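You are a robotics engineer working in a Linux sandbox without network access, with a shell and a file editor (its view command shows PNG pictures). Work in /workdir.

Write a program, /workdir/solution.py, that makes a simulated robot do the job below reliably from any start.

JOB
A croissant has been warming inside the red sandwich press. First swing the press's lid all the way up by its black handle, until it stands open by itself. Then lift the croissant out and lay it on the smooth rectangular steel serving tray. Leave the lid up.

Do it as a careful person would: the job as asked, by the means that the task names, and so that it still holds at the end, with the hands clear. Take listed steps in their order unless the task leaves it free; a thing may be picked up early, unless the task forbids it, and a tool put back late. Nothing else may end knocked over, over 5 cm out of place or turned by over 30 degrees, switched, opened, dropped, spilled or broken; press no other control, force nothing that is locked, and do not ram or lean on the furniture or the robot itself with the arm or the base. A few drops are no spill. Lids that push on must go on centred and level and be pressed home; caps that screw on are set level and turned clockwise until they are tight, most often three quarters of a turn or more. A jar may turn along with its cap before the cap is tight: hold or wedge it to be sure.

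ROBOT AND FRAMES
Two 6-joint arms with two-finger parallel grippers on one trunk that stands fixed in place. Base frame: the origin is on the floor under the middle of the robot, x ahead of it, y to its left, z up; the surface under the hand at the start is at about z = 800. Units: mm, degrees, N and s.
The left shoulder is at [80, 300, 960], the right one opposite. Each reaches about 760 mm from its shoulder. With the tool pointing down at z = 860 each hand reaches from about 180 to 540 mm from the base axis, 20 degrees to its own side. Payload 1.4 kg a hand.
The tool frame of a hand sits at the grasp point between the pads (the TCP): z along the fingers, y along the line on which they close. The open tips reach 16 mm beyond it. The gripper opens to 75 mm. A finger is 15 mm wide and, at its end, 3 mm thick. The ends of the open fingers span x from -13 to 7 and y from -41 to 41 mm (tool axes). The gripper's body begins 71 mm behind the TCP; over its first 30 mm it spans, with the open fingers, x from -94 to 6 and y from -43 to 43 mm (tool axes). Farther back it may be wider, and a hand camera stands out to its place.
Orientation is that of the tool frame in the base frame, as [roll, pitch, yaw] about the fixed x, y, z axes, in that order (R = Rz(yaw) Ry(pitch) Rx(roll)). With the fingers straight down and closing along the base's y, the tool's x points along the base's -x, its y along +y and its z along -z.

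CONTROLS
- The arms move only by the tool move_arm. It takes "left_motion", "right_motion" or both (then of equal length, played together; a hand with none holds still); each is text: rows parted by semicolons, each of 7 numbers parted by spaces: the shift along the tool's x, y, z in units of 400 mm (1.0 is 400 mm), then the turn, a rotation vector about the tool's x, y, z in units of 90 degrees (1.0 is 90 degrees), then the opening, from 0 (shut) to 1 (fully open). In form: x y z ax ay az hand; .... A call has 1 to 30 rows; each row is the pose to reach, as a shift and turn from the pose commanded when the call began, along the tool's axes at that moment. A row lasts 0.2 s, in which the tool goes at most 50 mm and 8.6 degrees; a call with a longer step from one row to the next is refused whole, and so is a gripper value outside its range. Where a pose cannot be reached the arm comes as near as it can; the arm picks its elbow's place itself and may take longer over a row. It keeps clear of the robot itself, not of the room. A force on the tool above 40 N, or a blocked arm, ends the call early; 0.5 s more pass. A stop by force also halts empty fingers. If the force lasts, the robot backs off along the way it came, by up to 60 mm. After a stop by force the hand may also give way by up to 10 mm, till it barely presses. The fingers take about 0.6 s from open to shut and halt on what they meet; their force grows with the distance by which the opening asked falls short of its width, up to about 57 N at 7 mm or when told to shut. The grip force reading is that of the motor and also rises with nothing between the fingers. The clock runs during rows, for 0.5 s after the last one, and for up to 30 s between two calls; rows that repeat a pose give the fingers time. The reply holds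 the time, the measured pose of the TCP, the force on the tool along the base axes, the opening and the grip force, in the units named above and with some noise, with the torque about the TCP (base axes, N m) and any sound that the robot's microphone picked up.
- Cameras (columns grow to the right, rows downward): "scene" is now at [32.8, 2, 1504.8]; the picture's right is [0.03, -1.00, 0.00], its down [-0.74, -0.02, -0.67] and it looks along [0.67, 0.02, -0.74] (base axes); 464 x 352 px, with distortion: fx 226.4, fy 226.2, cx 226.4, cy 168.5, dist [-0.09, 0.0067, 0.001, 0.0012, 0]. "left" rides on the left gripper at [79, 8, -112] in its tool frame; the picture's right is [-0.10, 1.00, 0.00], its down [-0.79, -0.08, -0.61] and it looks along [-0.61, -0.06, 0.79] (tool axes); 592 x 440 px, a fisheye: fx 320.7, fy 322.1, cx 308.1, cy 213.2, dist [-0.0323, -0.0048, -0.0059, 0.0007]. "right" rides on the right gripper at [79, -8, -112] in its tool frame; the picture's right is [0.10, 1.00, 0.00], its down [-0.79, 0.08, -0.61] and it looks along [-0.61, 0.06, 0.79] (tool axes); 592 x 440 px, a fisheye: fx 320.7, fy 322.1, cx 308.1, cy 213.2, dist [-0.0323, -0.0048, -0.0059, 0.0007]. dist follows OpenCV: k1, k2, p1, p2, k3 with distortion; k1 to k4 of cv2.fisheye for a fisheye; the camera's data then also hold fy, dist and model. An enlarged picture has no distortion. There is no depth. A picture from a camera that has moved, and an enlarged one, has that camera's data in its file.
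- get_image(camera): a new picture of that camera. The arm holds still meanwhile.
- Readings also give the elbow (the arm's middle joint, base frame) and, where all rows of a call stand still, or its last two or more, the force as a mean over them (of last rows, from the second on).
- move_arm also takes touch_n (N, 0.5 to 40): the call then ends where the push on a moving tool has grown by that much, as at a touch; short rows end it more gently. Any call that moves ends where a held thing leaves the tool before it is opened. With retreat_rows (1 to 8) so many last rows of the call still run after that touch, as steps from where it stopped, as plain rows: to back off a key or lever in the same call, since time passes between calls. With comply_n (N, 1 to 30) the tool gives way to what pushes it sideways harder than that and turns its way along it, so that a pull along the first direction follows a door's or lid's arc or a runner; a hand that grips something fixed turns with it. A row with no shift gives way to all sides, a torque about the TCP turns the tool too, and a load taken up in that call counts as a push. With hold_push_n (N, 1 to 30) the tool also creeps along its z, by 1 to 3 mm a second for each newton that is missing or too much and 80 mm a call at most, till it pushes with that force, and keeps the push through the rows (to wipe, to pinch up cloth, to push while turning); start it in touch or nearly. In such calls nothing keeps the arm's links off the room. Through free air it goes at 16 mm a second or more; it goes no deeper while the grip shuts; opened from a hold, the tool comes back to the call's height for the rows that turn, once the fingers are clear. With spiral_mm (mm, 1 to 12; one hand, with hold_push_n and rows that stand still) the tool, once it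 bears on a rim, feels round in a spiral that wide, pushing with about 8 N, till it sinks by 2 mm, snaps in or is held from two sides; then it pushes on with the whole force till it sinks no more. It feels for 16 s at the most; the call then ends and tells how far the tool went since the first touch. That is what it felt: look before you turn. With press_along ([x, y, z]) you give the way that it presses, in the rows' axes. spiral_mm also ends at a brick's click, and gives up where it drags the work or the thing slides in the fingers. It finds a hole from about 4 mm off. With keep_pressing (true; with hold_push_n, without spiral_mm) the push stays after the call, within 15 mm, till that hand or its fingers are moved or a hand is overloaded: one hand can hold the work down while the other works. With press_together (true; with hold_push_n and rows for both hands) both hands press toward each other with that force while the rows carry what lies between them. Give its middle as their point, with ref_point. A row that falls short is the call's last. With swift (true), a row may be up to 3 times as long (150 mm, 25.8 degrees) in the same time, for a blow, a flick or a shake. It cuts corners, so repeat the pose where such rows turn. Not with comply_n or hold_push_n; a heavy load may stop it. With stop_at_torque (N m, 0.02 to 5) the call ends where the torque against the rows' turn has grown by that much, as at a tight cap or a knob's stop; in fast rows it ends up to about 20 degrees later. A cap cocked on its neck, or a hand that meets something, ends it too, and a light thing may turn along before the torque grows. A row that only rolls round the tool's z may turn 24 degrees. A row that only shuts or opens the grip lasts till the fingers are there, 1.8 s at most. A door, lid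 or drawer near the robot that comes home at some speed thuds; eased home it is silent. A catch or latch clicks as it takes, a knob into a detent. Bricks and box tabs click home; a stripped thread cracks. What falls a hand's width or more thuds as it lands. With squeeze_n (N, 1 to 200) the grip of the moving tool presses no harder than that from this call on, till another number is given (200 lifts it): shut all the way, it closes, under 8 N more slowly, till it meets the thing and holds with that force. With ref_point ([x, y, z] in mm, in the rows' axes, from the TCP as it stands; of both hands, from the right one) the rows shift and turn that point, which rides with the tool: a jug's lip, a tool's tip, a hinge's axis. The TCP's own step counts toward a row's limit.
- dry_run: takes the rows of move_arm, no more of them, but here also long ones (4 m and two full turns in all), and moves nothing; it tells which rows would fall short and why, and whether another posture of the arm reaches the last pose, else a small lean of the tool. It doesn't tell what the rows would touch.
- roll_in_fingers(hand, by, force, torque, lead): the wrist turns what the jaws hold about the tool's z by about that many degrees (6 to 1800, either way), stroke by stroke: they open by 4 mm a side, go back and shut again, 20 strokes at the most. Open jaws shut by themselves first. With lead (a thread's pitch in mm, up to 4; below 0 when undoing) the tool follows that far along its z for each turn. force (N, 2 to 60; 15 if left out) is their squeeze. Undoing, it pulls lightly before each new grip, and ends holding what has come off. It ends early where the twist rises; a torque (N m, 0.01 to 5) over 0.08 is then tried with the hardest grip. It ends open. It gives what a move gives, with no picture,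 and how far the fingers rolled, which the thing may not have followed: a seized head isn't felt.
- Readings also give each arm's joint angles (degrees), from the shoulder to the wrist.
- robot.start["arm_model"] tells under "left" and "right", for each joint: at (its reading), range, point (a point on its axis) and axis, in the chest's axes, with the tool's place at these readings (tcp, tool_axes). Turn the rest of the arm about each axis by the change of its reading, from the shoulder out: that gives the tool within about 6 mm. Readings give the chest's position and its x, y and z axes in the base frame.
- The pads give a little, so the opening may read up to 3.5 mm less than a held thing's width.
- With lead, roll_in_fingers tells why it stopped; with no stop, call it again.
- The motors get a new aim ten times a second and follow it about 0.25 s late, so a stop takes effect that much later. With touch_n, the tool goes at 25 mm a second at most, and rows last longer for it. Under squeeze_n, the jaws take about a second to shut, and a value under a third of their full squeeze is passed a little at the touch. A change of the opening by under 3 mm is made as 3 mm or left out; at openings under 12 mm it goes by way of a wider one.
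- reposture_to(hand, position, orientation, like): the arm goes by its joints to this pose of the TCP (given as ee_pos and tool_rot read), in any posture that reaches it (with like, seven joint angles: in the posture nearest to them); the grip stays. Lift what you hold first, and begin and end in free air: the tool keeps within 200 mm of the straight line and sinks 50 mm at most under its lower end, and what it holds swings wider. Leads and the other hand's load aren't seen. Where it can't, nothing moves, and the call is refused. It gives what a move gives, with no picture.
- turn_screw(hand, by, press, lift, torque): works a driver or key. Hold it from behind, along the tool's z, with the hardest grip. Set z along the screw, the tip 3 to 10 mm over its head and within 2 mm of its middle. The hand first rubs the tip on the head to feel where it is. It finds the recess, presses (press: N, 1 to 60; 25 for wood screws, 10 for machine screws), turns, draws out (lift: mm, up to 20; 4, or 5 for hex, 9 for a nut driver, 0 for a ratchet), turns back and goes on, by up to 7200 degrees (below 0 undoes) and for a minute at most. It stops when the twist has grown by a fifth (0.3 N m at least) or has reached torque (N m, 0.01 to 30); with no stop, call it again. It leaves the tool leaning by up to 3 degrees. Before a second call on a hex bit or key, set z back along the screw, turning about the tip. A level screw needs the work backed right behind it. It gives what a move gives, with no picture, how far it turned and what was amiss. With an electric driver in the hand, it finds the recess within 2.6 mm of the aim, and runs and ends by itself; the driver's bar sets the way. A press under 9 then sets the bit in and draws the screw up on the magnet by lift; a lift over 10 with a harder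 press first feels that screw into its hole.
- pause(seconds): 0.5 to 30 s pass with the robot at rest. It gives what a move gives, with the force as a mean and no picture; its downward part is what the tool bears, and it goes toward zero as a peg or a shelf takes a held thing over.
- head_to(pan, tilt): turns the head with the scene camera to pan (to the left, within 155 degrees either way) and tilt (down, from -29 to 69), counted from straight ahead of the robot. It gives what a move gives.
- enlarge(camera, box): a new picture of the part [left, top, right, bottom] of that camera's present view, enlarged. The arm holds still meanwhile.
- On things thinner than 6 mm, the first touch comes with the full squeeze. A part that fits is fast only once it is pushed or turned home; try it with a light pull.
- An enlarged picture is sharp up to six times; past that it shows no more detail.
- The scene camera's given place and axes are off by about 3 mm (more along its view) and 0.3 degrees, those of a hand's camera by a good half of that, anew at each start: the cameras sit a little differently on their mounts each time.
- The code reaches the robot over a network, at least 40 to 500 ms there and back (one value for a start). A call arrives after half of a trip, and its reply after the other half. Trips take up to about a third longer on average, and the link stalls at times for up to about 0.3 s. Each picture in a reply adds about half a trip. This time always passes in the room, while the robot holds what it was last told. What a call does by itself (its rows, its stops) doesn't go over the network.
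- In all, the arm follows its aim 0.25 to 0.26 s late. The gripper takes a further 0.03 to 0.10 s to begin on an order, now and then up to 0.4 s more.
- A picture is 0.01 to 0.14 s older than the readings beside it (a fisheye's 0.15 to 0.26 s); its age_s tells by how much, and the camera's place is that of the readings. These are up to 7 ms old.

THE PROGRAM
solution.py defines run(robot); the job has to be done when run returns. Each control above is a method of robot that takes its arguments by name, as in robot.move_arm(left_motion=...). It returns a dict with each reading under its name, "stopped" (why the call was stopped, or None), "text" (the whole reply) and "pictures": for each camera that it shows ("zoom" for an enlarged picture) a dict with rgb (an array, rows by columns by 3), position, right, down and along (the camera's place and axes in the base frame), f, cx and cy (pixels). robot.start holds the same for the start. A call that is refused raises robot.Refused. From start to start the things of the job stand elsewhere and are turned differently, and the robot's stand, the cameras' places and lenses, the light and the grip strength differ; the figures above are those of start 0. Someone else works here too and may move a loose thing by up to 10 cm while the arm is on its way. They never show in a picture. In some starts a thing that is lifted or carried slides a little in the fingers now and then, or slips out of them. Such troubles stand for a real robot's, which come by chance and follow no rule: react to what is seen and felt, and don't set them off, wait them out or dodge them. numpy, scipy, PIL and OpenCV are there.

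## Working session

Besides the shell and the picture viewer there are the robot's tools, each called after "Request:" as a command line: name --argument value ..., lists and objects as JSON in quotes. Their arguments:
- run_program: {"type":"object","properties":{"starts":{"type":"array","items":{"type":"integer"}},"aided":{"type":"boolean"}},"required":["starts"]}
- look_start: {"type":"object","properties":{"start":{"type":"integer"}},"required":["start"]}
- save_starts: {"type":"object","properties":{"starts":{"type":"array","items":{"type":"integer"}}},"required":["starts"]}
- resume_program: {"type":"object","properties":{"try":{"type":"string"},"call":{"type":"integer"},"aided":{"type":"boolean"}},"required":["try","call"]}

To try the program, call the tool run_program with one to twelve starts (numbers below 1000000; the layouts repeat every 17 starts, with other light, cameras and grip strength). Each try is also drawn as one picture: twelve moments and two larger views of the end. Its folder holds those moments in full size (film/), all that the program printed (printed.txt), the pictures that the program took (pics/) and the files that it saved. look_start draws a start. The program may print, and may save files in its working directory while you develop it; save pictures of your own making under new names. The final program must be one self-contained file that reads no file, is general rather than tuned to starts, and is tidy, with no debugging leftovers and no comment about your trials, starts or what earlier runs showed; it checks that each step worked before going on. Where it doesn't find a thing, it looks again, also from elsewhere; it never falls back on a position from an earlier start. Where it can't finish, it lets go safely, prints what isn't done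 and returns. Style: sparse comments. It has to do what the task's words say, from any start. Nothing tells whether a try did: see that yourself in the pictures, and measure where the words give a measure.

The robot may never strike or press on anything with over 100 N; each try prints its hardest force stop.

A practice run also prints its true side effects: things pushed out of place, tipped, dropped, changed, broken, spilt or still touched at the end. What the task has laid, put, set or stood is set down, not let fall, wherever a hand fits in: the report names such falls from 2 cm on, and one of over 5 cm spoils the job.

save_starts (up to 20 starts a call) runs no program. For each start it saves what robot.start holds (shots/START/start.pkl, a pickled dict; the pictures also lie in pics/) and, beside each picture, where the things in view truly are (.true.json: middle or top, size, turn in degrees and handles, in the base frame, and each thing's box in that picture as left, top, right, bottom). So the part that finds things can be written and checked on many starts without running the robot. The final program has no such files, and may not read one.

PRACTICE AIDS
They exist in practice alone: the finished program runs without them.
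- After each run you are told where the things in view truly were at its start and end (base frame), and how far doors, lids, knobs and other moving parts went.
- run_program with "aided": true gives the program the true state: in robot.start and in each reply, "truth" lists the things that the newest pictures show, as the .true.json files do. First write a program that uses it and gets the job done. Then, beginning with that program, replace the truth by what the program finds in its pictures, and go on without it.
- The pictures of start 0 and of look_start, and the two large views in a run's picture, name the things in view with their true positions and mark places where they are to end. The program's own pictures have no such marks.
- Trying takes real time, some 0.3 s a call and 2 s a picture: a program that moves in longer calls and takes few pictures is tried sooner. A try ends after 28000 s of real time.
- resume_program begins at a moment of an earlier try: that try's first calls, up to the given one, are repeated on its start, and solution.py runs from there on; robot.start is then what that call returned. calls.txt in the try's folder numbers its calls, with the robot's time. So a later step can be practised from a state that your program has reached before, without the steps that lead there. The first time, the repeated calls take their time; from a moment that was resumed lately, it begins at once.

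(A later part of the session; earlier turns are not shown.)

```bash
cd /workdir; cat dev/vis0.py; cat dev/cal1.py; cat dev/press.json; cat dev/mm.py dev/rv.py; nproc
```

```text
import numpy as np, cv2, pickle, os, glob
from scipy.spatial.transform import Rotation as Rot
cwd=os.getcwd(); os.chdir('/tmp'); exec(open('/workdir/dev/lib1.py').read()); os.chdir(cwd)
def recs(run): return pickle.load(open(f'/workdir/runs/{run}/rec.pkl','rb'))
def pinhole(c):
    if 'dist' not in c: return dict(c,valid=np.ones(c['rgb'].shape[:2],bool))
    n=dict(c,f=260.,cx=239.5,cy=199.5); [n.pop(k,None) for k in('dist','model','fy')]
    v,u=np.mgrid[:400,:480]
    P=c['position']+c['along']+((u.ravel()-n['cx'])/n['f'])[:,None]*c['right']+((v.ravel()-n['cy'])/n['f'])[:,None]*c['down']
    m=project(c,P).reshape(400,480,2).astype(np.float32)
    n['rgb']=cv2.remap(c['rgb'],m,None,cv2.INTER_LINEAR); n['valid']=(m>=0).all(2)&(m[...,0]<591)&(m[...,1]<439)
    return n
def rbox(x0,x1,hw,z0,z1,rc,ft,fb):
    a=np.radians(np.linspace(0,90,5)); P=[]
    for z,ins in [(z1-ft+ft*np.sin(t),ft*(1-np.cos(t))) for t in a]+[(z0+fb-fb*np.sin(t),fb*(1-np.cos(t))) for t in a]:
        for cx,sx in((x0+rc,-1),(x1-rc,1)):
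            for sy in(-1,1): P.append(np.c_[cx+sx*(rc-ins)*np.cos(a),sy*(hw-rc+(rc-ins)*np.sin(a)),np.full(5,z)])
    return np.vstack(P)
k=np.arange(60)+.5; BALL=np.c_[np.sqrt(1-(1-k/30)**2)*np.cos(2.39996*k),np.sqrt(1-(1-k/30)**2)*np.sin(2.39996*k),1-k/30]*1.02
def capsule(a,b,r): return np.vstack([a+r*BALL,b+r*BALL])
def paint(c,parts):
    im=np.zeros(c['rgb'].shape[:2],np.uint8)
    for P,v in parts:
        P=P[(P-c['position'])@c['along']>8]
        if len(P)>2: cv2.fillConvexPoly(im,cv2.convexHull(np.clip(project(c,P)*16,-1e5,1e5).round().astype(np.int32)),int(v*255),cv2.LINE_AA,4)
    return im.astype(np.float32)/255
def redness(rgb):
    im=cv2.GaussianBlur(rgb.astype(np.float32),(0,0),.7); R,G,B=im[...,0],im[...,1],im[...,2]
    s=R-1.5*G; top=np.percentile(s[s>10],70) if (s>10).sum()>50 else 100
    return np.clip((s/top-.1)/.3,0,1)
D0=dict(bx0=-248,bx1=-18,bw=150,bz0=808,bz1=852,brc=22,bft=8,bfb=8,px0=-240,px1=-24,pw=140,pz=857,lx0=-250,lx1=-18,lw=150,lz0=0,lz1=38,lrc=22,lft=14,lfb=5,ux0=-240,ux1=-24,uw=140,uz=-6,hr=11,hw=102,hc=22)
def press(d,ang,cam):
    d=type('D',(),d); Ry=rot('y',ang); L=lambda P:P@Ry.T+[0,0,871]
    base=[(rbox(d.bx0,d.bx1,d.bw,d.bz0,d.bz1,d.brc,d.bft,d.bfb),1),(rbox(-260,-248,7,817,838,1,.5,.5)+[0,-110,0],1),(rbox(d.px0,d.px1,d.pw,d.bz1,d.pz,8,1,.1),0)]
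    lid=[(L(rbox(d.lx0,d.lx1,d.lw,d.lz0,d.lz1,d.lrc,d.lft,d.lfb)),1)]; up=[(L(rbox(d.ux0,d.ux1,d.uw,d.uz,d.lz0,8,.1,1)),0)]
    a=np.radians([0,30,60,90]); q=np.c_[-301+d.hc-d.hc*np.cos(a),d.hw-d.hc+d.hc*np.sin(a),np.full(4,14.5)]
    path=np.vstack([q[::-1]*[1,-1,1],q]); H=[(L(capsule(p,r,d.hr)),0) for p,r in zip(path,path[1:])]
    t=np.linspace(0,6.28,16)
    for s in(-1,1): H.append((L(np.vstack([np.c_[np.full(16,x),s*d.hw+d.hr*np.cos(t),14.5+d.hr*np.sin(t)] for x in(-301+d.hc,d.lx0)])),0))
    return base+(up+lid+H if (cam-[0,0,871])@Ry[:,2]>0 else lid+H+up)
def fingers(h):
    p=np.array(h['left_ee_pos']); R=rot('xyz',h['left_tool_rot']); w=h['left_grip_width']/2
    F=[np.array([[x,s*y,z] for z,xs,ys in((20,(-16,10),(w-3,w+7)),(-71,(-75,10),(w-3,w+35))) for x in xs for y in ys]) for s in(-1,1)]
    F.append(np.array([[x,y,z] for x in(-97,9) for y in(-60,60) for z in(-68,-100)]))
    return [(f@R.T+p,1) for f in F]
def arm(h,side='left'):
    p=np.array(h[side+'_ee_pos']); R=rot('xyz',h[side+'_tool_rot']); T=lambda *v:p+R@np.array(v,float); e=np.array(h[side+'_elbow']); sh=np.array([80,300 if side=='left' else -300,960.])
    return [(capsule(sh,e,60),1),(capsule(e,T(-44,0,-230),85),1),(capsule(T(-44,0,-230),T(-44,0,-100),85),1),(capsule(T(-44,0,-90),T(0,0,-10),65),1),(capsule(T(-44,0,-140),T(85,0,-120),45),1)]
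def moved(c,v,about):
    Q=Rot.from_rotvec(np.radians(v[3:6])).as_matrix()
    return dict(c,position=about+Q@(c['position']-about)+v[:3],right=Q@c['right'],down=Q@c['down'],along=Q@c['along'])
def inframe(c,o,yaw):
    Q=rot('z',-yaw); return dict(c,position=Q@(c['position']-np.r_[o[:2],0]),right=Q@c['right'],down=Q@c['down'],along=Q@c['along'])
def soft(im,s):
    k=max(2,int(s)); return cv2.GaussianBlur(cv2.resize(im,None,fx=1/k,fy=1/k,interpolation=cv2.INTER_AREA),(0,0),s/k).ravel()
from vis0 import *
import json
items=[]
for run in ['005_start0','005_start11','006_start8','006_start10','006_start16']:
    R=recs(run); t0=truth(R[0][1],'sandwich press plate')
    for tag,r,h in R:
        if tag not in('press0','lid2','lid0','cr0','barA','barB','barC','barD','bar0'): continue
        t=truth(r,'sandwich press plate') or t0
        if tag=='cr0': t=dict(tl,now=100)
        if tag=='lid2': tl=t
        c=pinhole(list(r['pictures'].values())[0]); hand=tag.startswith('bar')
        valid=c['valid']&(paint(c,fingers(h) if hand else arm(h))<.5)
        yaw=-np.degrees(np.arctan2(t['axis'][0],t['axis'][1])); o=np.array(t['pivot'],float)
        cc=inframe(c,o,yaw); about=np.array(h['left_ee_pos'])-[o[0],o[1],0] if hand else cc['position']
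        if not hand:
            valid&=cv2.dilate(paint(cc,[(P,1) for P,v in press(D0,t['now'],cc['position'])]),np.ones((21,21)))>.5
            if t['now']>50: valid&=paint(cc,[(rbox(-215,-110,80,855,890,5,1,1),1)])<.5
        else: valid[300:]=False
        items.append(dict(run=run,tag=tag,c=cc,obs=redness(c['rgb']),w=valid.astype(np.float32),ang=t['now'],about=about,v=np.zeros(6),sig=np.array([20]*3+[5]*3) if hand else np.array([2.5]*3+[.25]*3),hand=hand))
def res(it,d,v,s,parts=None):
    c=moved(it['c'],v,it['about']); return soft((paint(c,parts or press(d,it['ang'],it['c']['position']))-it['obs'])*it['w'],s)
names=list(D0); x=np.array([D0[k] for k in names],float); x0=x.copy()
def step(s,shape):
    global x
    n=len(names); N=n+6*len(items); H=np.zeros((N,N)); g=np.zeros(N); tot=0
    for i,it in enumerate(items):
        d=dict(zip(names,x)); parts=press(d,it['ang'],it['c']['position']); r=res(it,d,it['v'],s,parts); J=np.zeros((len(r),n+6),np.float32)
        for j in range(6):
            e=np.zeros(6); e[j]=(1 if j<3 else (.3 if it['hand'] else .08))*max(1,s/4); J[:,n+j]=(res(it,d,it['v']+e,s,parts)-res(it,d,it['v']-e,s,parts))/2/e[j]
        if shape:
            for j in range(n):
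                e=np.zeros(n); e[j]=1; J[:,j]=(res(it,dict(zip(names,x+e)),it['v'],s)-res(it,dict(zip(names,x-e)),it['v'],s))/2
        w=1/(1+(r/.3)**2)*(4 if s<5 else 10); idx=np.r_[:n,n+6*i:n+6*i+6]
        H[np.ix_(idx,idx)]+=J.T@(J*w[:,None]); g[idx]+=J.T@(w*r); tot+=(r**2).sum()
        k=idx[n:]; H[k,k]+=1/it['sig']**2; g[k]+=it['v']/it['sig']**2
    k=np.arange(n); H[k,k]+=1/4**2; g[k]+=(x-x0)/4**2*shape
    dx=-np.linalg.solve(H,g); x=x+dx[:n]
    for i,it in enumerate(items): it['v']=it['v']+dx[n+6*i:n+6*i+6]
    return tot
for s in (24,24,24,16,16,16,10,10,6,6,4,4): t=step(s,0)
print(t)
for s in (4,4,4,3,3,2,2,2,2,2): print(s,round(step(s,1)),end='; ')
d=dict(zip(names,x.round(1).tolist())); print(d); json.dump(d,open('press.json','w'))
ims=[]
for it in items:
    print(it['run'],it['tag'],it['v'])
    if it['run'] in('005_start11','006_start10') :
        m=paint(moved(it['c'],it['v'],it['about']),press(d,it['ang'],it['c']['position'])); im=it['c']['rgb'][:,:,::-1].copy()
        im=(im*(.5+.5*it['w'][...,None])).astype(np.uint8); im[cv2.Canny((m*255).astype(np.uint8),100,200)>0]=(0,255,0); ims.append(cv2.resize(im,(480,380)))
while len(ims)%4: ims.append(ims[0]*0)
cv2.imwrite('a.png',np.vstack([np.hstack(ims[k:k+4]) for k in range(0,len(ims),4)]))
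{"bx0": -247.5, "bx1": -18.3, "bw": 148.7, "bz0": 811.6, "bz1": 847.3, "brc": 16.7, "bft": 20.0, "bfb": 13.3, "px0": -234.9, "px1": -24.3, "pw": 136.5, "pz": 849.4, "lx0": -246.7, "lx1": -20.6, "lw": 148.3, "lz0": 6.2, "lz1": 43.1, "lrc": 19.8, "lft": 12.9, "lfb": 13.9, "ux0": -232.5, "ux1": -24.2, "uw": 135.4, "uz": -3.4, "hr": 9.5, "hw": 105.7, "hc": 24.7}import sys,cv2,numpy as np
out=sys.argv[1]; cols=int(sys.argv[2]); W=int(sys.argv[3]); fs=sys.argv[4:]
ims=[]
for f in fs:
    im=cv2.imread(f); s=W/im.shape[1]
    im=cv2.resize(im,(W,int(im.shape[0]*s)),interpolation=cv2.INTER_AREA if s<1 else cv2.INTER_CUBIC)
    cv2.putText(im,'/'.join(f.split('/')[-3:]).replace('/pics','').replace('.png',''),(3,14),0,0.45,(0,255,0),1)
    ims.append(im)
H=max(i.shape[0] for i in ims)
ims=[np.pad(i,((0,H-i.shape[0]),(0,0),(0,0))) for i in ims]
while len(ims)%cols: ims.append(np.zeros_like(ims[0]))
cv2.imwrite(out,np.vstack([np.hstack(ims[k:k+cols]) for k in range(0,len(ims),cols)]))
import sys,pickle,cv2,numpy as np
# rv.py out cols W run:tag,tag ...
out=sys.argv[1]; cols=int(sys.argv[2]); W=int(sys.argv[3]); ims=[]
for a in sys.argv[4:]:
    run,tags=a.split(':'); R=pickle.load(open(f'/workdir/runs/{run}/rec.pkl','rb'))
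    for tg in tags.split(','):
        for i,(t,r,h) in enumerate(R):
            if t==tg or tg==str(i):
                im=list(r['pictures'].values())[0]['rgb'][:,:,::-1].copy(); s=W/im.shape[1]
                im=cv2.resize(im,(W,int(im.shape[0]*s)),interpolation=cv2.INTER_AREA if s<1 else cv2.INTER_CUBIC)
                cv2.putText(im,f'{run} {i} {t}',(3,14),0,0.45,(0,255,0),1); ims.append(im)
H=max(i.shape[0] for i in ims)
ims=[np.pad(i,((0,H-i.shape[0]),(0,0),(0,0))) for i in ims]
while len(ims)%cols: ims.append(np.zeros_like(ims[0]))
cv2.imwrite(out,np.vstack([np.hstack(ims[k:k+cols]) for k in range(0,len(ims),cols)]))
2
```

```bash
cd /workdir; ls shots/0 shots/0/pics runs/005_start0 runs/005_start0/pics; cat shots/0/pics/*scene.true.json; echo; cat runs/005_start0/log.txt | cut -c1-260; python dev/rv.py dev/m0.png 4 460 005_start0:scene0,press0,tray0,bar0,lid0,lid2,cr0,h65,h38,h0,hl,t45,tray1,t0,tray2,scene1
```

```text
runs/005_start0:
calls.txt
film
film.png
log.txt
pics
printed.txt
rec.pkl
solution.py

runs/005_start0/pics:
000_left.json
000_left.png
000_right.json
000_right.png
000_scene.json
000_scene.png
003_scene.json
003_scene.png
004_zoom.json
004_zoom.png
005_zoom.json
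005_zoom.png
007_zoom.json
007_zoom.png
008_left.json
008_left.png
011_left.json
011_left.png
028_zoom.json
028_zoom.png
030_zoom.json
030_zoom.png
034_zoom.json
034_zoom.png
035_zoom.json
035_zoom.png
037_left.json
037_left.png
039_left.json
039_left.png
041_zoom.json
041_zoom.png
044_left.json
044_left.png
045_zoom.json
045_zoom.png
048_left.json
048_left.png
050_left.json
050_left.png
054_left.json
054_left.png
055_zoom.json
055_zoom.png
058_left.json
058_left.png
063_zoom.json
063_zoom.png
064_scene.json
064_scene.png

shots/0:
pics
start.pkl

shots/0/pics:
000_left.json
000_left.png
000_left.true.json
000_right.json
000_right.png
000_right.true.json
000_scene.json
000_scene.png
000_scene.true.json
{"time_s": 0.0, "things": [{"name": "sandwich press plate", "centre": [545.0, 140.0, 903.0], "handles": [[384.0, 140.0, 908.0]], "moves": "turns", "axis": [0.0, 1.0, 0.0], "pivot": [683.0, 140.0, 871.0], "now": 4.3, "shut_open": [0.0, 100.0], "box": [141, 149, 234, 219]}, {"name": "serving tray", "centre": [503.0, -198.0, 807.0], "size": [200.0, 280.0, 14.0], "yaw": -142.0, "tilt": 0, "foot_top_z": [800.0, 814.0], "box": [240, 170, 325, 242]}, {"name": "ham and cheese sandwich", "centre": [340.0, 380.0, 815.0], "corners": [[292.0, 331.0, 808.0], [388.0, 331.0, 823.0], [388.0, 428.0, 822.0], [292.0, 429.0, 823.0]], "top_z": 831.0, "box": [94, 228, 134, 256]}, {"name": "syrup bottle", "centre": [470.0, -420.0, 920.0], "size": [66.0, 66.0, 240.0], "yaw": -180.0, "tilt": 0, "foot_top_z": [800.0, 1040.0], "box": [341, 174, 377, 219]}, {"name": "sandwich press switch", "centre": [429.0, 30.0, 828.0], "handles": [[427.0, 30.0, 821.0]], "moves": "turns", "axis": [0.0, -1.0, 0.0], "pivot": [430.0, 30.0, 828.0], "now": -7.0, "shut_open": [-7.0, 7.0]}, {"name": "sandwich press", "centre":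 [566.0, 140.0, 834.0], "size": [300.0, 263.0, 67.0], "yaw": -90.0, "tilt": 0, "foot_top_z": [800.0, 867.0], "box": [149, 198, 233, 216]}, {"name": "cream key", "centre": [565.0, 515.0, 1085.0], "handles": [[561.0, 515.0, 1085.0]], "moves": "slides", "axis": [1.0, 0.0, 0.0], "now": -0.0, "shut_open": [0.0, 4.0], "box": [58, 125, 78, 136]}, {"name": "power switch of the cream whipper", "centre": [559.0, 645.0, 1000.0], "handles": [[551.0, 645.0, 1000.0]], "moves": "turns", "axis": [1.0, 0.0, 0.0], "pivot": [570.0, 645.0, 1000.0], "now": 90.0, "shut_open": [0.0, 90.0], "box": [39, 145, 47, 155]}, {"name": "highball", "centre": [742.0, -320.0, 1145.0], "size": [66.0, 66.0, 140.0], "yaw": -105.0, "tilt": 180, "foot_top_z": [1075.0, 1215.0], "box": [311, 61, 345, 109]}]}
r  t 3.2 cmd [ 160. -440.  930.] err [-2.3  1.8 -1.3] rot [0.4 0.4 0.6] F [-1.   2.  -0.6] w 75.0 0.0 q [-55. -11. 127.  65.  90.  -0.] sl 43  
l  t 5.0 cmd [230. 380. 960.] err [ 3.1  1.9 -0.8] rot [ 0.5 -0.3  0.2] F [3.  0.9 0.6] w 75.0 0.2 q [-24. -13. 120.  67.  90.  -4.] sl 40  
l  t 8.7 cmd [332. 180. 938.] err [-1.7 -0.3  2.5] rot [-0.  -0.1 -0.2] F [ 1.  -0.2  2.2] w 53.0 0.0 q [ 31. -39. 166.  -4. 116. 106.] sl 17  
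l  t 10.4 cmd [397.8 180.3 901.5] err [-3.5  1.6 -1.2] rot [-0.1  0.2 -0. ] F [-3.8  0.   3.6] w 53.0 0.0 q [ 21.  -7. 163. -33. 108. 101.] sl 17  
l  t 13.6 cmd [397.8 180.3 901.5] err [-0.5  0.4  2. ] rot [-1.7 -0.1  0.9] F [-2.7 -0.6  3.6] w 21.4 16.2 q [ 22.  -7. 162. -34. 109. 103.] sl 26  
bar in tool [  0.6   2.8 -13.8]
l 10 t 14.6 cmd [401.7 179.7 928.8] err [ -2.3   0.5 -10.2] rot [-2.6  2.1  1.9] F [ 5.5 -2.3 -9.6] w 21.6 17.8 q [ 21. -12. 158. -22. 108. 103.] sl 30  
l 18 t 15.9 cmd [415.3 179.6 979.2] err [ -8.6   2.  -27.9] rot [-2.7  5.5  2.3] F [ 4.1 -4.7 -9.3] w 22.2 20.7 q [ 20. -17. 151.  -8. 107. 102.] sl 38  
l 26 t 17.8 cmd [ 438.   178.3 1031.9] err [-18.2   4.1 -45.1] rot [-1.4  9.4  2.1] F [-3.4 -2.4 -5.5] w 23.0 22.8 q [ 18. -18. 141.   3. 106. 100.] sl 43  
l 34 t 19.2 cmd [ 468.6  176.7 1081.1] err [-12.7   5.3 -36. ] rot [-0.9  7.2  2.5] F [-8.6  1.7 -7.6] w 22.4 17.4 q [ 17. -15. 130.   6. 105.  99.] sl 46  
l 42 t 20.4 cmd [ 491.7  175.7 1105. ] err [-10.7   5.9 -31.4] rot [-0.7  5.8  2.6] F [-9.5  3.  -7.4] w 22.2 16.3 q [ 15. -10. 120.  12. 104.  98.] sl 47  
l 50 t 22.1 cmd [ 523.1  175.3 1128. ] err [ -8.2   6.8 -25.6] rot [-0.9  5.   3.1] F [-7.4  1.  -5.4] w 21.4 19.7 q [ 14.  -3. 107.  18. 102.  98.] sl 47  
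l 58 t 23.3 cmd [ 557.6  175.1 1144.8] err [ -6.4   7.8 -19. ] rot [-1.8  4.3  3.6] F [-2.7  0.  -0.6] w 20.6 14.9 q [ 12.   2. 100.  14. 102.  97.] sl 48  
l 66 t 24.7 cmd [ 595.9  175.  1157.3] err [ -3.5   8.6 -11.9] rot [-3.3  3.1  3.7] F [-10.8   0.   -5.4] w 19.5 15.9 q [ 11.   9.  93.   9. 101.  96.] sl 51  
l 74 t 25.9 cmd [ 636.1  175.2 1166.2] err [-2.7  8.8 -5.8] rot [-3.9  1.9  3.7] F [-6.6  0.2 -2.4] w 19.4 14.9 q [ 10.  16.  88.   0. 101.  95.] sl 54  
l 82 t 27.1 cmd [ 678.8  175.6 1172.5] err [-2.1  6.9  0.3] rot [-4.5  1.1  2.8] F [-11.3   2.1  -3.4] w 18.9 20.0 q [ 10.  25.  82. -13. 100.  93.] sl 57  
l 90 t 28.3 cmd [ 720.4  176.5 1173.9] err [-1.2  8.4  4.7] rot [-4.9  0.6  2.4] F [-7.5 -0.1  0.5] w 18.9 19.4 q [  9.  36.  73. -24. 100.  92.] sl 60  
l 98 t 29.5 cmd [ 761.2  175.8 1169.9] err [-1.1  7.5  8.3] rot [-5.   0.3  1.7] F [-11.9   1.3  -1.2] w 18.7 19.4 q [  8.  49.  58. -31.  99.  90.] sl 37  
lid 97.0
l  t 31.0 cmd [ 761.2  175.8 1169.9] err [-1.8  1.   4.5] rot [-0.7  0.1  0.3] F [-8.9  0.7 -0.8] w 37.8 0.1 q [  8.  49.  58. -31.  96.  87.] sl 37  
lid 100.0
l  t 32.5 cmd [ 683.6  178.3 1150.4] err [ 2.6  0.5 -7.6] rot [-0.2  1.1 -0.2] F [ 8.2 -0.6 -0.6] w 37.8 0.0 q [  9.  33.  92. -48.  97.  86.] sl 57  
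l  t 37.3 cmd [260. 340. 980.] err [ 3.4 -1.2  0.5] rot [-0.4 -0.3 -0.2] F [4.4 0.3 3.5] w 74.7 0.0 q [-17. -24. 124.  63.  71. -45.] sl 49  
{'name': 'wholemeal croissant', 'centre': [519.0, 140.0, 873.0], 'corners': [[490.0, 85.0, 863.0], [545.0, 108.0, 875.0], [545.0, 172.0, 875.0], [491.0, 197.0, 863.0]], 'top_z': 893.0}
lean [  5.  -57.1 -81.9] [99.6  8.7  0. ]
l  t 41.0 cmd [522. 140. 941.] err [-0.2  2.8  7.8] rot [-0.2 -1.   0.2] F [0.4 1.2 2.1] w 74.7 0.1 q [ 12.  42.  56.  69.  57. -69.] sl 22  
l  t 42.3 cmd [522.2 137.2 906.2] err [0.2 2.9 7.4] rot [-0.1 -0.7  0.2] F [1.8 0.1 1.3] w 74.7 0.1 q [ 12.  44.  61.  64.  57. -69.] sl 37  
l  t 43.7 cmd [521.8 137.1 883.6] err [1.4 1.7 7.6] rot [-0.2 -0.6  0.1] F [ 3.2 -0.3  2.6] w 74.7 0.2 q [ 13.  44.  65.  59.  57. -69.] sl 46  
l  t 44.7 cmd [520.6 138.3 868.4] err [ 2.1  0.6 10.7] rot [-0.2 -0.5  0.1] F [5.9 0.6 5.3] w 74.7 0.0 q [ 12.  44.  68.  56.  57. -69.] sl 56  
l  t 48.1 cmd [520.6 138.3 868.4] err [-0.7  0.1  9.7] rot [-0.5  0.2  0.5] F [2.8 0.6 3.8] w 46.1 2.8 q [ 12.  44.  68.  56.  56. -68.] sl 59  
{'name': 'wholemeal croissant', 'centre': [520.0, 141.0, 874.0], 'corners': [[491.0, 85.0, 863.0], [527.0, 89.0, 868.0], [546.0, 173.0, 874.0], [492.0, 197.0, 863.0]], 'top_z': 895.0}
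l  t 49.5 cmd [522.7 139.9 906.3] err [-1.4  1.5 -4.7] rot [0.1 0.8 0.3] F [-8.1  0.9 -2.6] w 38.7 2.8 q [ 12.  44.  63.  62.  57. -69.] sl 46  
{'name': 'wholemeal croissant', 'centre': [522.0, 143.0, 894.0], 'corners': [[496.0, 85.0, 886.0], [529.0, 91.0, 888.0], [534.0, 189.0, 890.0], [493.0, 198.0, 878.0]], 'top_z': 917.0}
place [ 476.4 -168.1  826.1] [ 503. -198.  807.]
l  t 52.8 cmd [ 476.4 -168.1  923.1] err [0.6 0.9 3.7] rot [-0.2  0.1 -0.5] F [-9.6 11.6 -3.8] w 35.0 2.5 q [48. 60. 33. 44. 89. -0.] sl 8  
l  t 54.2 cmd [ 476.4 -168.1  871.1] err [-0.8  0.7  3.3] rot [ 0.   0.2 -0.1] F [-0.4  0.   0.4] w 35.0 2.5 q [48. 64. 37. 40. 90.  0.] sl 9  
l  t 56.0 cmd [ 477.2 -168.8  834.8] err [-2.2  1.7  2. ] rot [ 0.2  0.5 -0.2] F [-3.5  3.9  0.1] w 35.0 2.6 q [48. 68. 37. 38. 90.  0.] sl 10  
l  t 57.0 cmd [ 478.6 -169.8  822.1] err [ 1.1 -2.1  8.3] rot [-0.8 -0.4 -0.2] F [-10.2  11.7  -0.5] w 35.0 2.1 q [48. 70. 34. 38. 90.  0.] sl 8  
{'name': 'wholemeal croissant', 'centre': [480.0, -169.0, 820.0], 'corners': [[489.0, -230.0, 809.0], [517.0, -205.0, 814.0], [462.0, -125.0, 819.0], [422.0, -142.0, 809.0]], 'top_z': 841.0}
l  t 58.5 cmd [ 478.6 -169.8  822.1] err [ 2.1 -2.4  8.9] rot [-0.8 -0.5 -0.2] F [-6.2  6.9  0.6] w 75.0 0.1 q [48. 70. 33. 39. 90.  0.] sl 8  
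l  t 59.9 cmd [ 476.4 -168.1  876.1] err [ 0.3  0.6 -9.1] rot [0.6 0.5 0. ] F [ 4.3 -4.3 -1.4] w 75.0 0.0 q [48. 66. 35. 41. 90.  0.] sl 9  
l  t 63.7 cmd [260. 340. 980.] err [ 1.2 -0.1 -1.9] rot [ 0.3 -0.   0. ] F [-2.8 -0.5 -3. ] w 75.0 0.1 q [-17. -25. 124.  63.  72. -44.] sl 39  
{'name': 'wholemeal croissant', 'centre': [479.0, -169.0, 819.0], 'corners': [[490.0, -231.0, 809.0], [519.0, -178.0, 821.0], [454.0, -125.0, 814.0], [422.0, -141.0, 809.0]], 'top_z': 839.0}
```

View /workdir/dev/m0.png

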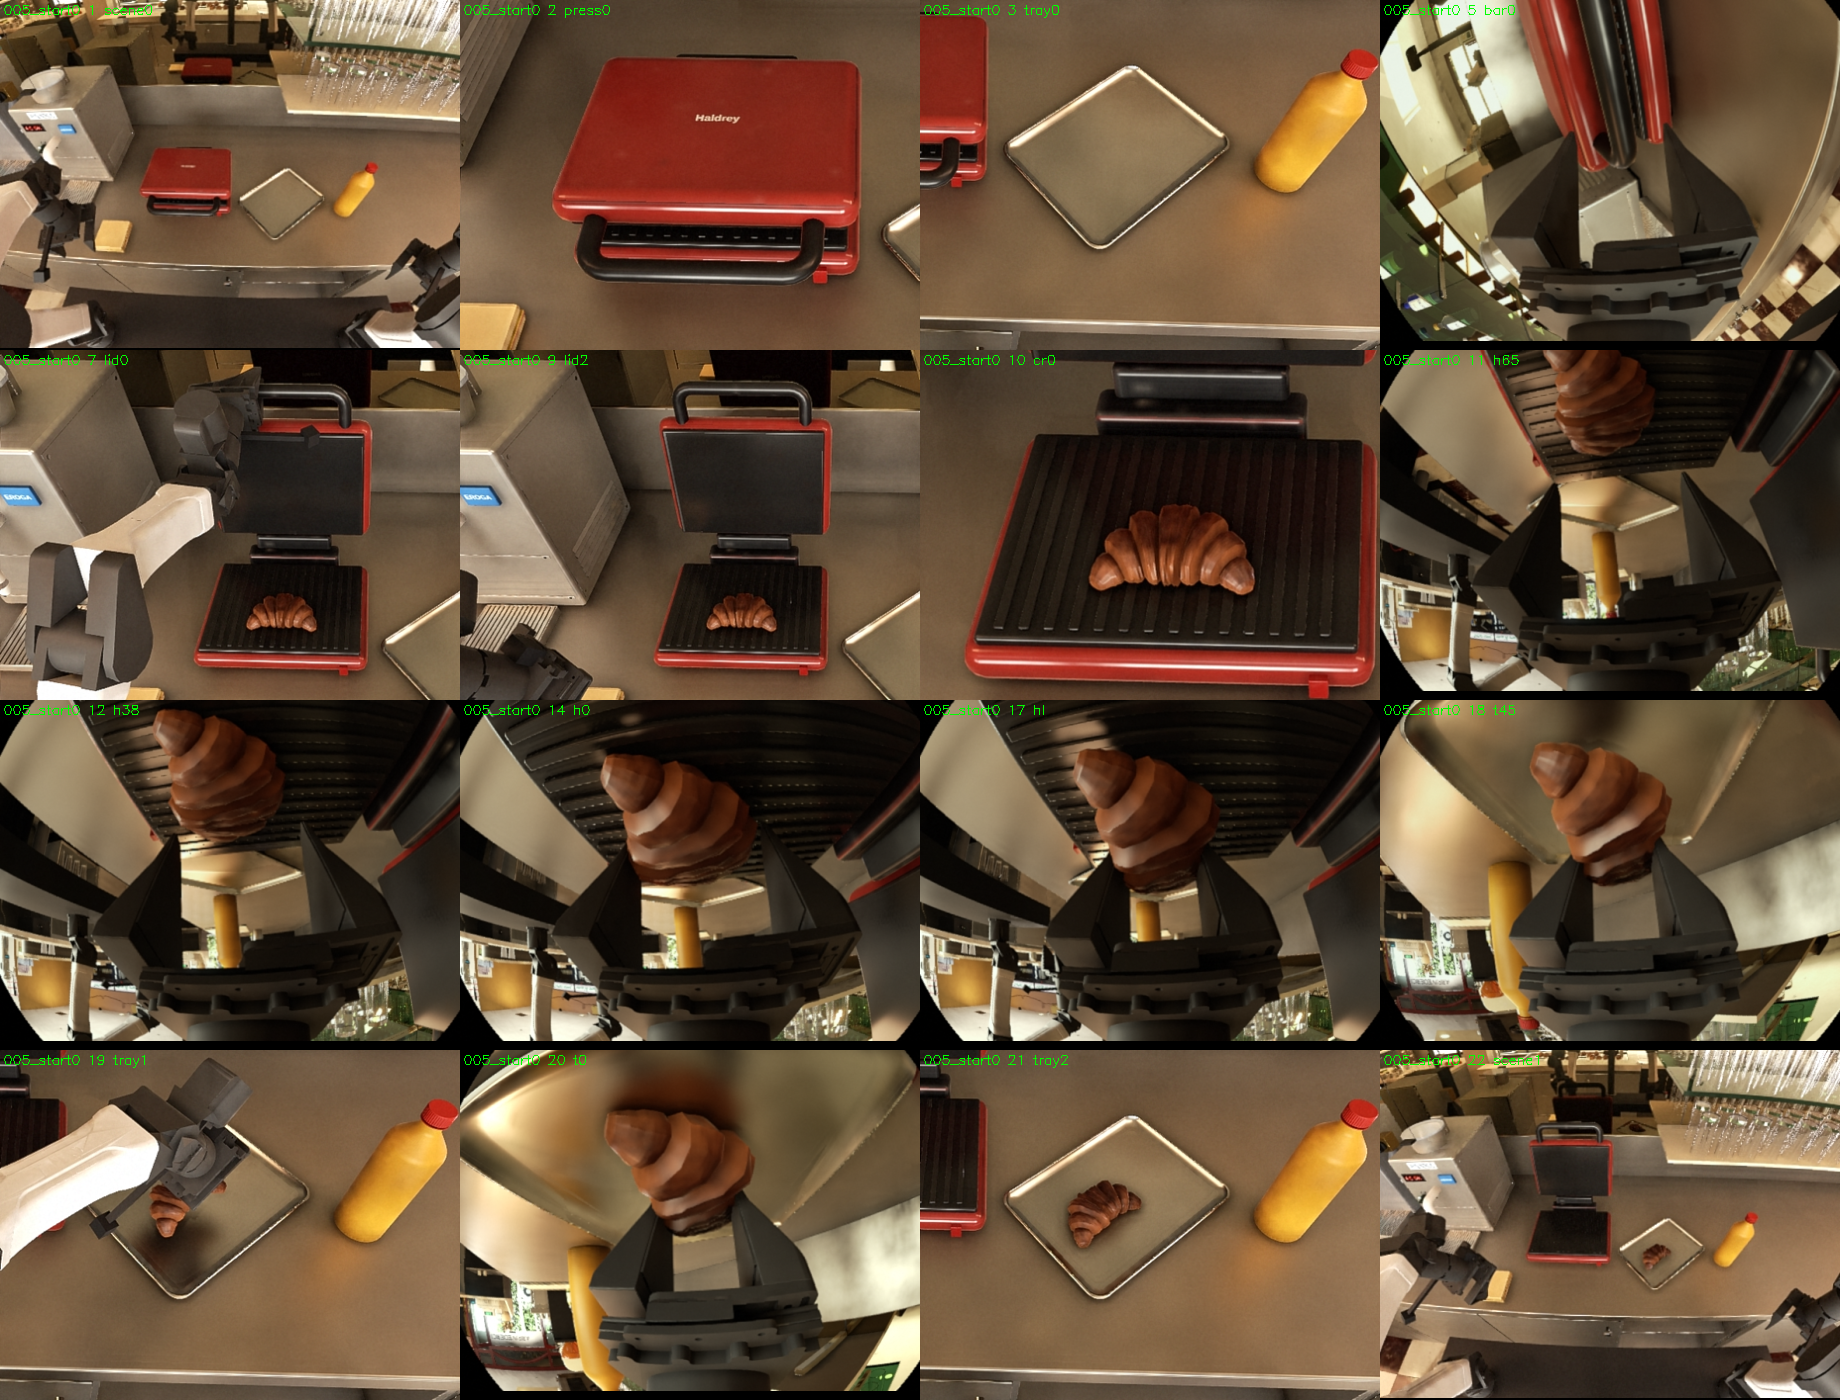

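```bash
cd /workdir; cat > dev/tab.py <<'E'
import json,numpy as np,pickle
for s in range(17):
    T={t['name']:t for t in json.load(open(f'shots/{s}/pics/000_scene.true.json'))['things']}
    st=pickle.load(open(f'shots/{s}/start.pkl','rb'))
    p=np.array(T['sandwich press plate']['pivot']); t=np.array(T['serving tray']['centre']); c=p[:2]-[163,0]
    print(s,p[:2],t[:2],T['serving tray']['yaw'],'L-cr %.0f L-tr %.0f R-cr %.0f R-tr %.0f'%tuple(np.hypot(*(a-b)) for b in([60,300],[60,-300]) for a in(c,t[:2])),st['head pan, tilt'],st['pictures']['scene']['position'].round(),round(st['pictures']['scene']['f']),st['left_ee_pos'],st['right_ee_pos'],st['chest position'])
print(st.keys())
E
python dev/tab.py; python dev/mm.py dev/m0.png 5 380 $(for i in 1 2 3 4 5 6 7 8 9 10 11 12 13 14 15; do echo shots/$i/pics/000_scene.png; done)
```

```text
0 [683. 140.] [ 503. -198.] -142.0 L-cr 487 L-tr 667 R-cr 637 R-tr 455 [1.5, 48.0] [  33.    2. 1505.] 226 [306.3, 299.7, 885.2] [397.6, -299.5, 884.6] [-0.1, -0.1, 960.1]
1 [683. 190.] [ 448. -176.] 175.0 L-cr 473 L-tr 614 R-cr 672 R-tr 407 [-3.2, 44.5] [  36.   -4. 1510.] 243 [306.6, 300.2, 885.0] [305.0, -297.9, 884.4] [-0.0, -0.1, 960.1]
2 [733. 190.] [ 455. -155.] 116.0 L-cr 522 L-tr 603 R-cr 707 R-tr 421 [3.4, 51.2] [  30.    4. 1501.] 246 [306.5, 302.5, 884.8] [306.1, -301.2, 884.0] [0.0, 0.1, 959.9]
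3 [733. 190.] [ 497. -148.] -169.0 L-cr 522 L-tr 626 R-cr 707 R-tr 463 [9.8, 47.7] [  32.   14. 1505.] 277 [306.1, 302.1, 884.4] [305.4, -302.4, 883.9] [-0.2, -0.1, 960.1]
4 [733. 190.] [ 539. -157.] -81.0 L-cr 522 L-tr 662 R-cr 707 R-tr 500 [5.3, 48.4] [  32.    7. 1504.] 276 [306.1, 299.6, 885.2] [306.6, -297.6, 884.3] [0.1, 0.1, 960.1]
5 [683.  90.] [ 442. -222.] -99.0 L-cr 506 L-tr 647 R-cr 603 R-tr 390 [-0.9, 50.4] [ 3.100e+01 -1.000e+00  1.502e+03] 272 [306.5, 300.6, 885.1] [398.9, -299.7, 884.9] [0.1, 0.1, 959.9]
6 [683. 190.] [ 507. -168.] 94.0 L-cr 473 L-tr 647 R-cr 672 R-tr 466 [-3.1, 46.8] [  34.   -4. 1506.] 223 [305.2, 302.6, 885.3] [304.5, -301.2, 883.9] [0.1, -0.0, 960.2]
7 [733. 140.] [ 405. -181.] 1.0 L-cr 535 L-tr 592 R-cr 674 R-tr 365 [2.0, 45.9] [  35.    3. 1508.] 251 [305.8, 298.2, 884.9] [396.1, -299.5, 884.6] [0.1, -0.0, 960.0]
8 [683. 190.] [ 557. -123.] 177.0 L-cr 473 L-tr 653 R-cr 672 R-tr 528 [15.8, 44.6] [  32.   22. 1510.] 268 [305.6, 302.4, 885.7] [302.7, -302.7, 884.4] [-0.0, 0.1, 959.8]
9 [683. 190.] [ 403. -143.] -167.0 L-cr 473 L-tr 560 R-cr 672 R-tr 377 [8.2, 50.5] [  30.   11. 1502.] 268 [307.6, 300.3, 885.0] [306.8, -301.4, 884.1] [0.1, -0.1, 960.0]
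10 [684. 190.] [ 539. -169.] -68.0 L-cr 474 L-tr 670 R-cr 673 R-tr 497 [-1.7, 45.2] [  35.   -2. 1509.] 261 [307.8, 302.7, 884.3] [302.7, -302.2, 884.0] [0.0, 0.1, 959.9]
11 [733. 140.] [ 517. -160.] -78.0 L-cr 535 L-tr 648 R-cr 674 R-tr 478 [12.9, 49.2] [  30.   17. 1503.] 237 [308.1, 299.8, 885.3] [396.0, -302.1, 884.1] [-0.0, 0.1, 960.0]
12 [683. 190.] [ 358. -129.] -7.0 L-cr 473 L-tr 522 R-cr 672 R-tr 344 [-0.6, 49.7] [ 3.100e+01 -1.000e+00  1.503e+03] 226 [306.8, 302.9, 884.7] [306.2, -302.7, 883.9] [0.2, -0.0, 959.8]
13 [683. 190.] [ 450. -157.] 57.0 L-cr 473 L-tr 601 R-cr 672 R-tr 415 [-3.7, 54.6] [  26.   -5. 1496.] 232 [306.0, 302.8, 884.6] [307.6, -298.1, 884.3] [0.1, -0.2, 960.1]
14 [683. 190.] [ 422. -140.] 160.0 L-cr 473 L-tr 570 R-cr 672 R-tr 396 [-1.1, 53.4] [ 2.800e+01 -1.000e+00  1.498e+03] 245 [305.9, 300.4, 885.1] [305.5, -298.7, 884.5] [0.0, -0.2, 959.8]
15 [683. 190.] [ 406. -153.] 124.0 L-cr 473 L-tr 570 R-cr 672 R-tr 376 [-2.0, 50.5] [  31.   -3. 1502.] 237 [306.1, 302.3, 884.6] [304.9, -299.5, 883.7] [0.1, -0.1, 960.0]
16 [683. 140.] [ 389. -146.] -97.0 L-cr 487 L-tr 554 R-cr 637 R-tr 363 [-2.7, 51.3] [  30.   -4. 1500.] 277 [306.5, 300.3, 885.1] [397.2, -302.5, 884.1] [-0.1, -0.0, 959.8]
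dict_keys(['stopped', 'text', 'time', 'left_ee_pos', 'left_tool_rot', 'left_contact_force', 'left_wrist_torque', 'left_grip_width', 'left_grasp_force', 'left_joint angles', 'left_elbow', 'right_ee_pos', 'right_tool_rot', 'right_contact_force', 'right_wrist_torque', 'right_grip_width', 'right_grasp_force', 'right_joint angles', 'right_elbow', 'chest position', 'chest axes', 'head pan, tilt', 'pictures', 'arm_model'])
```

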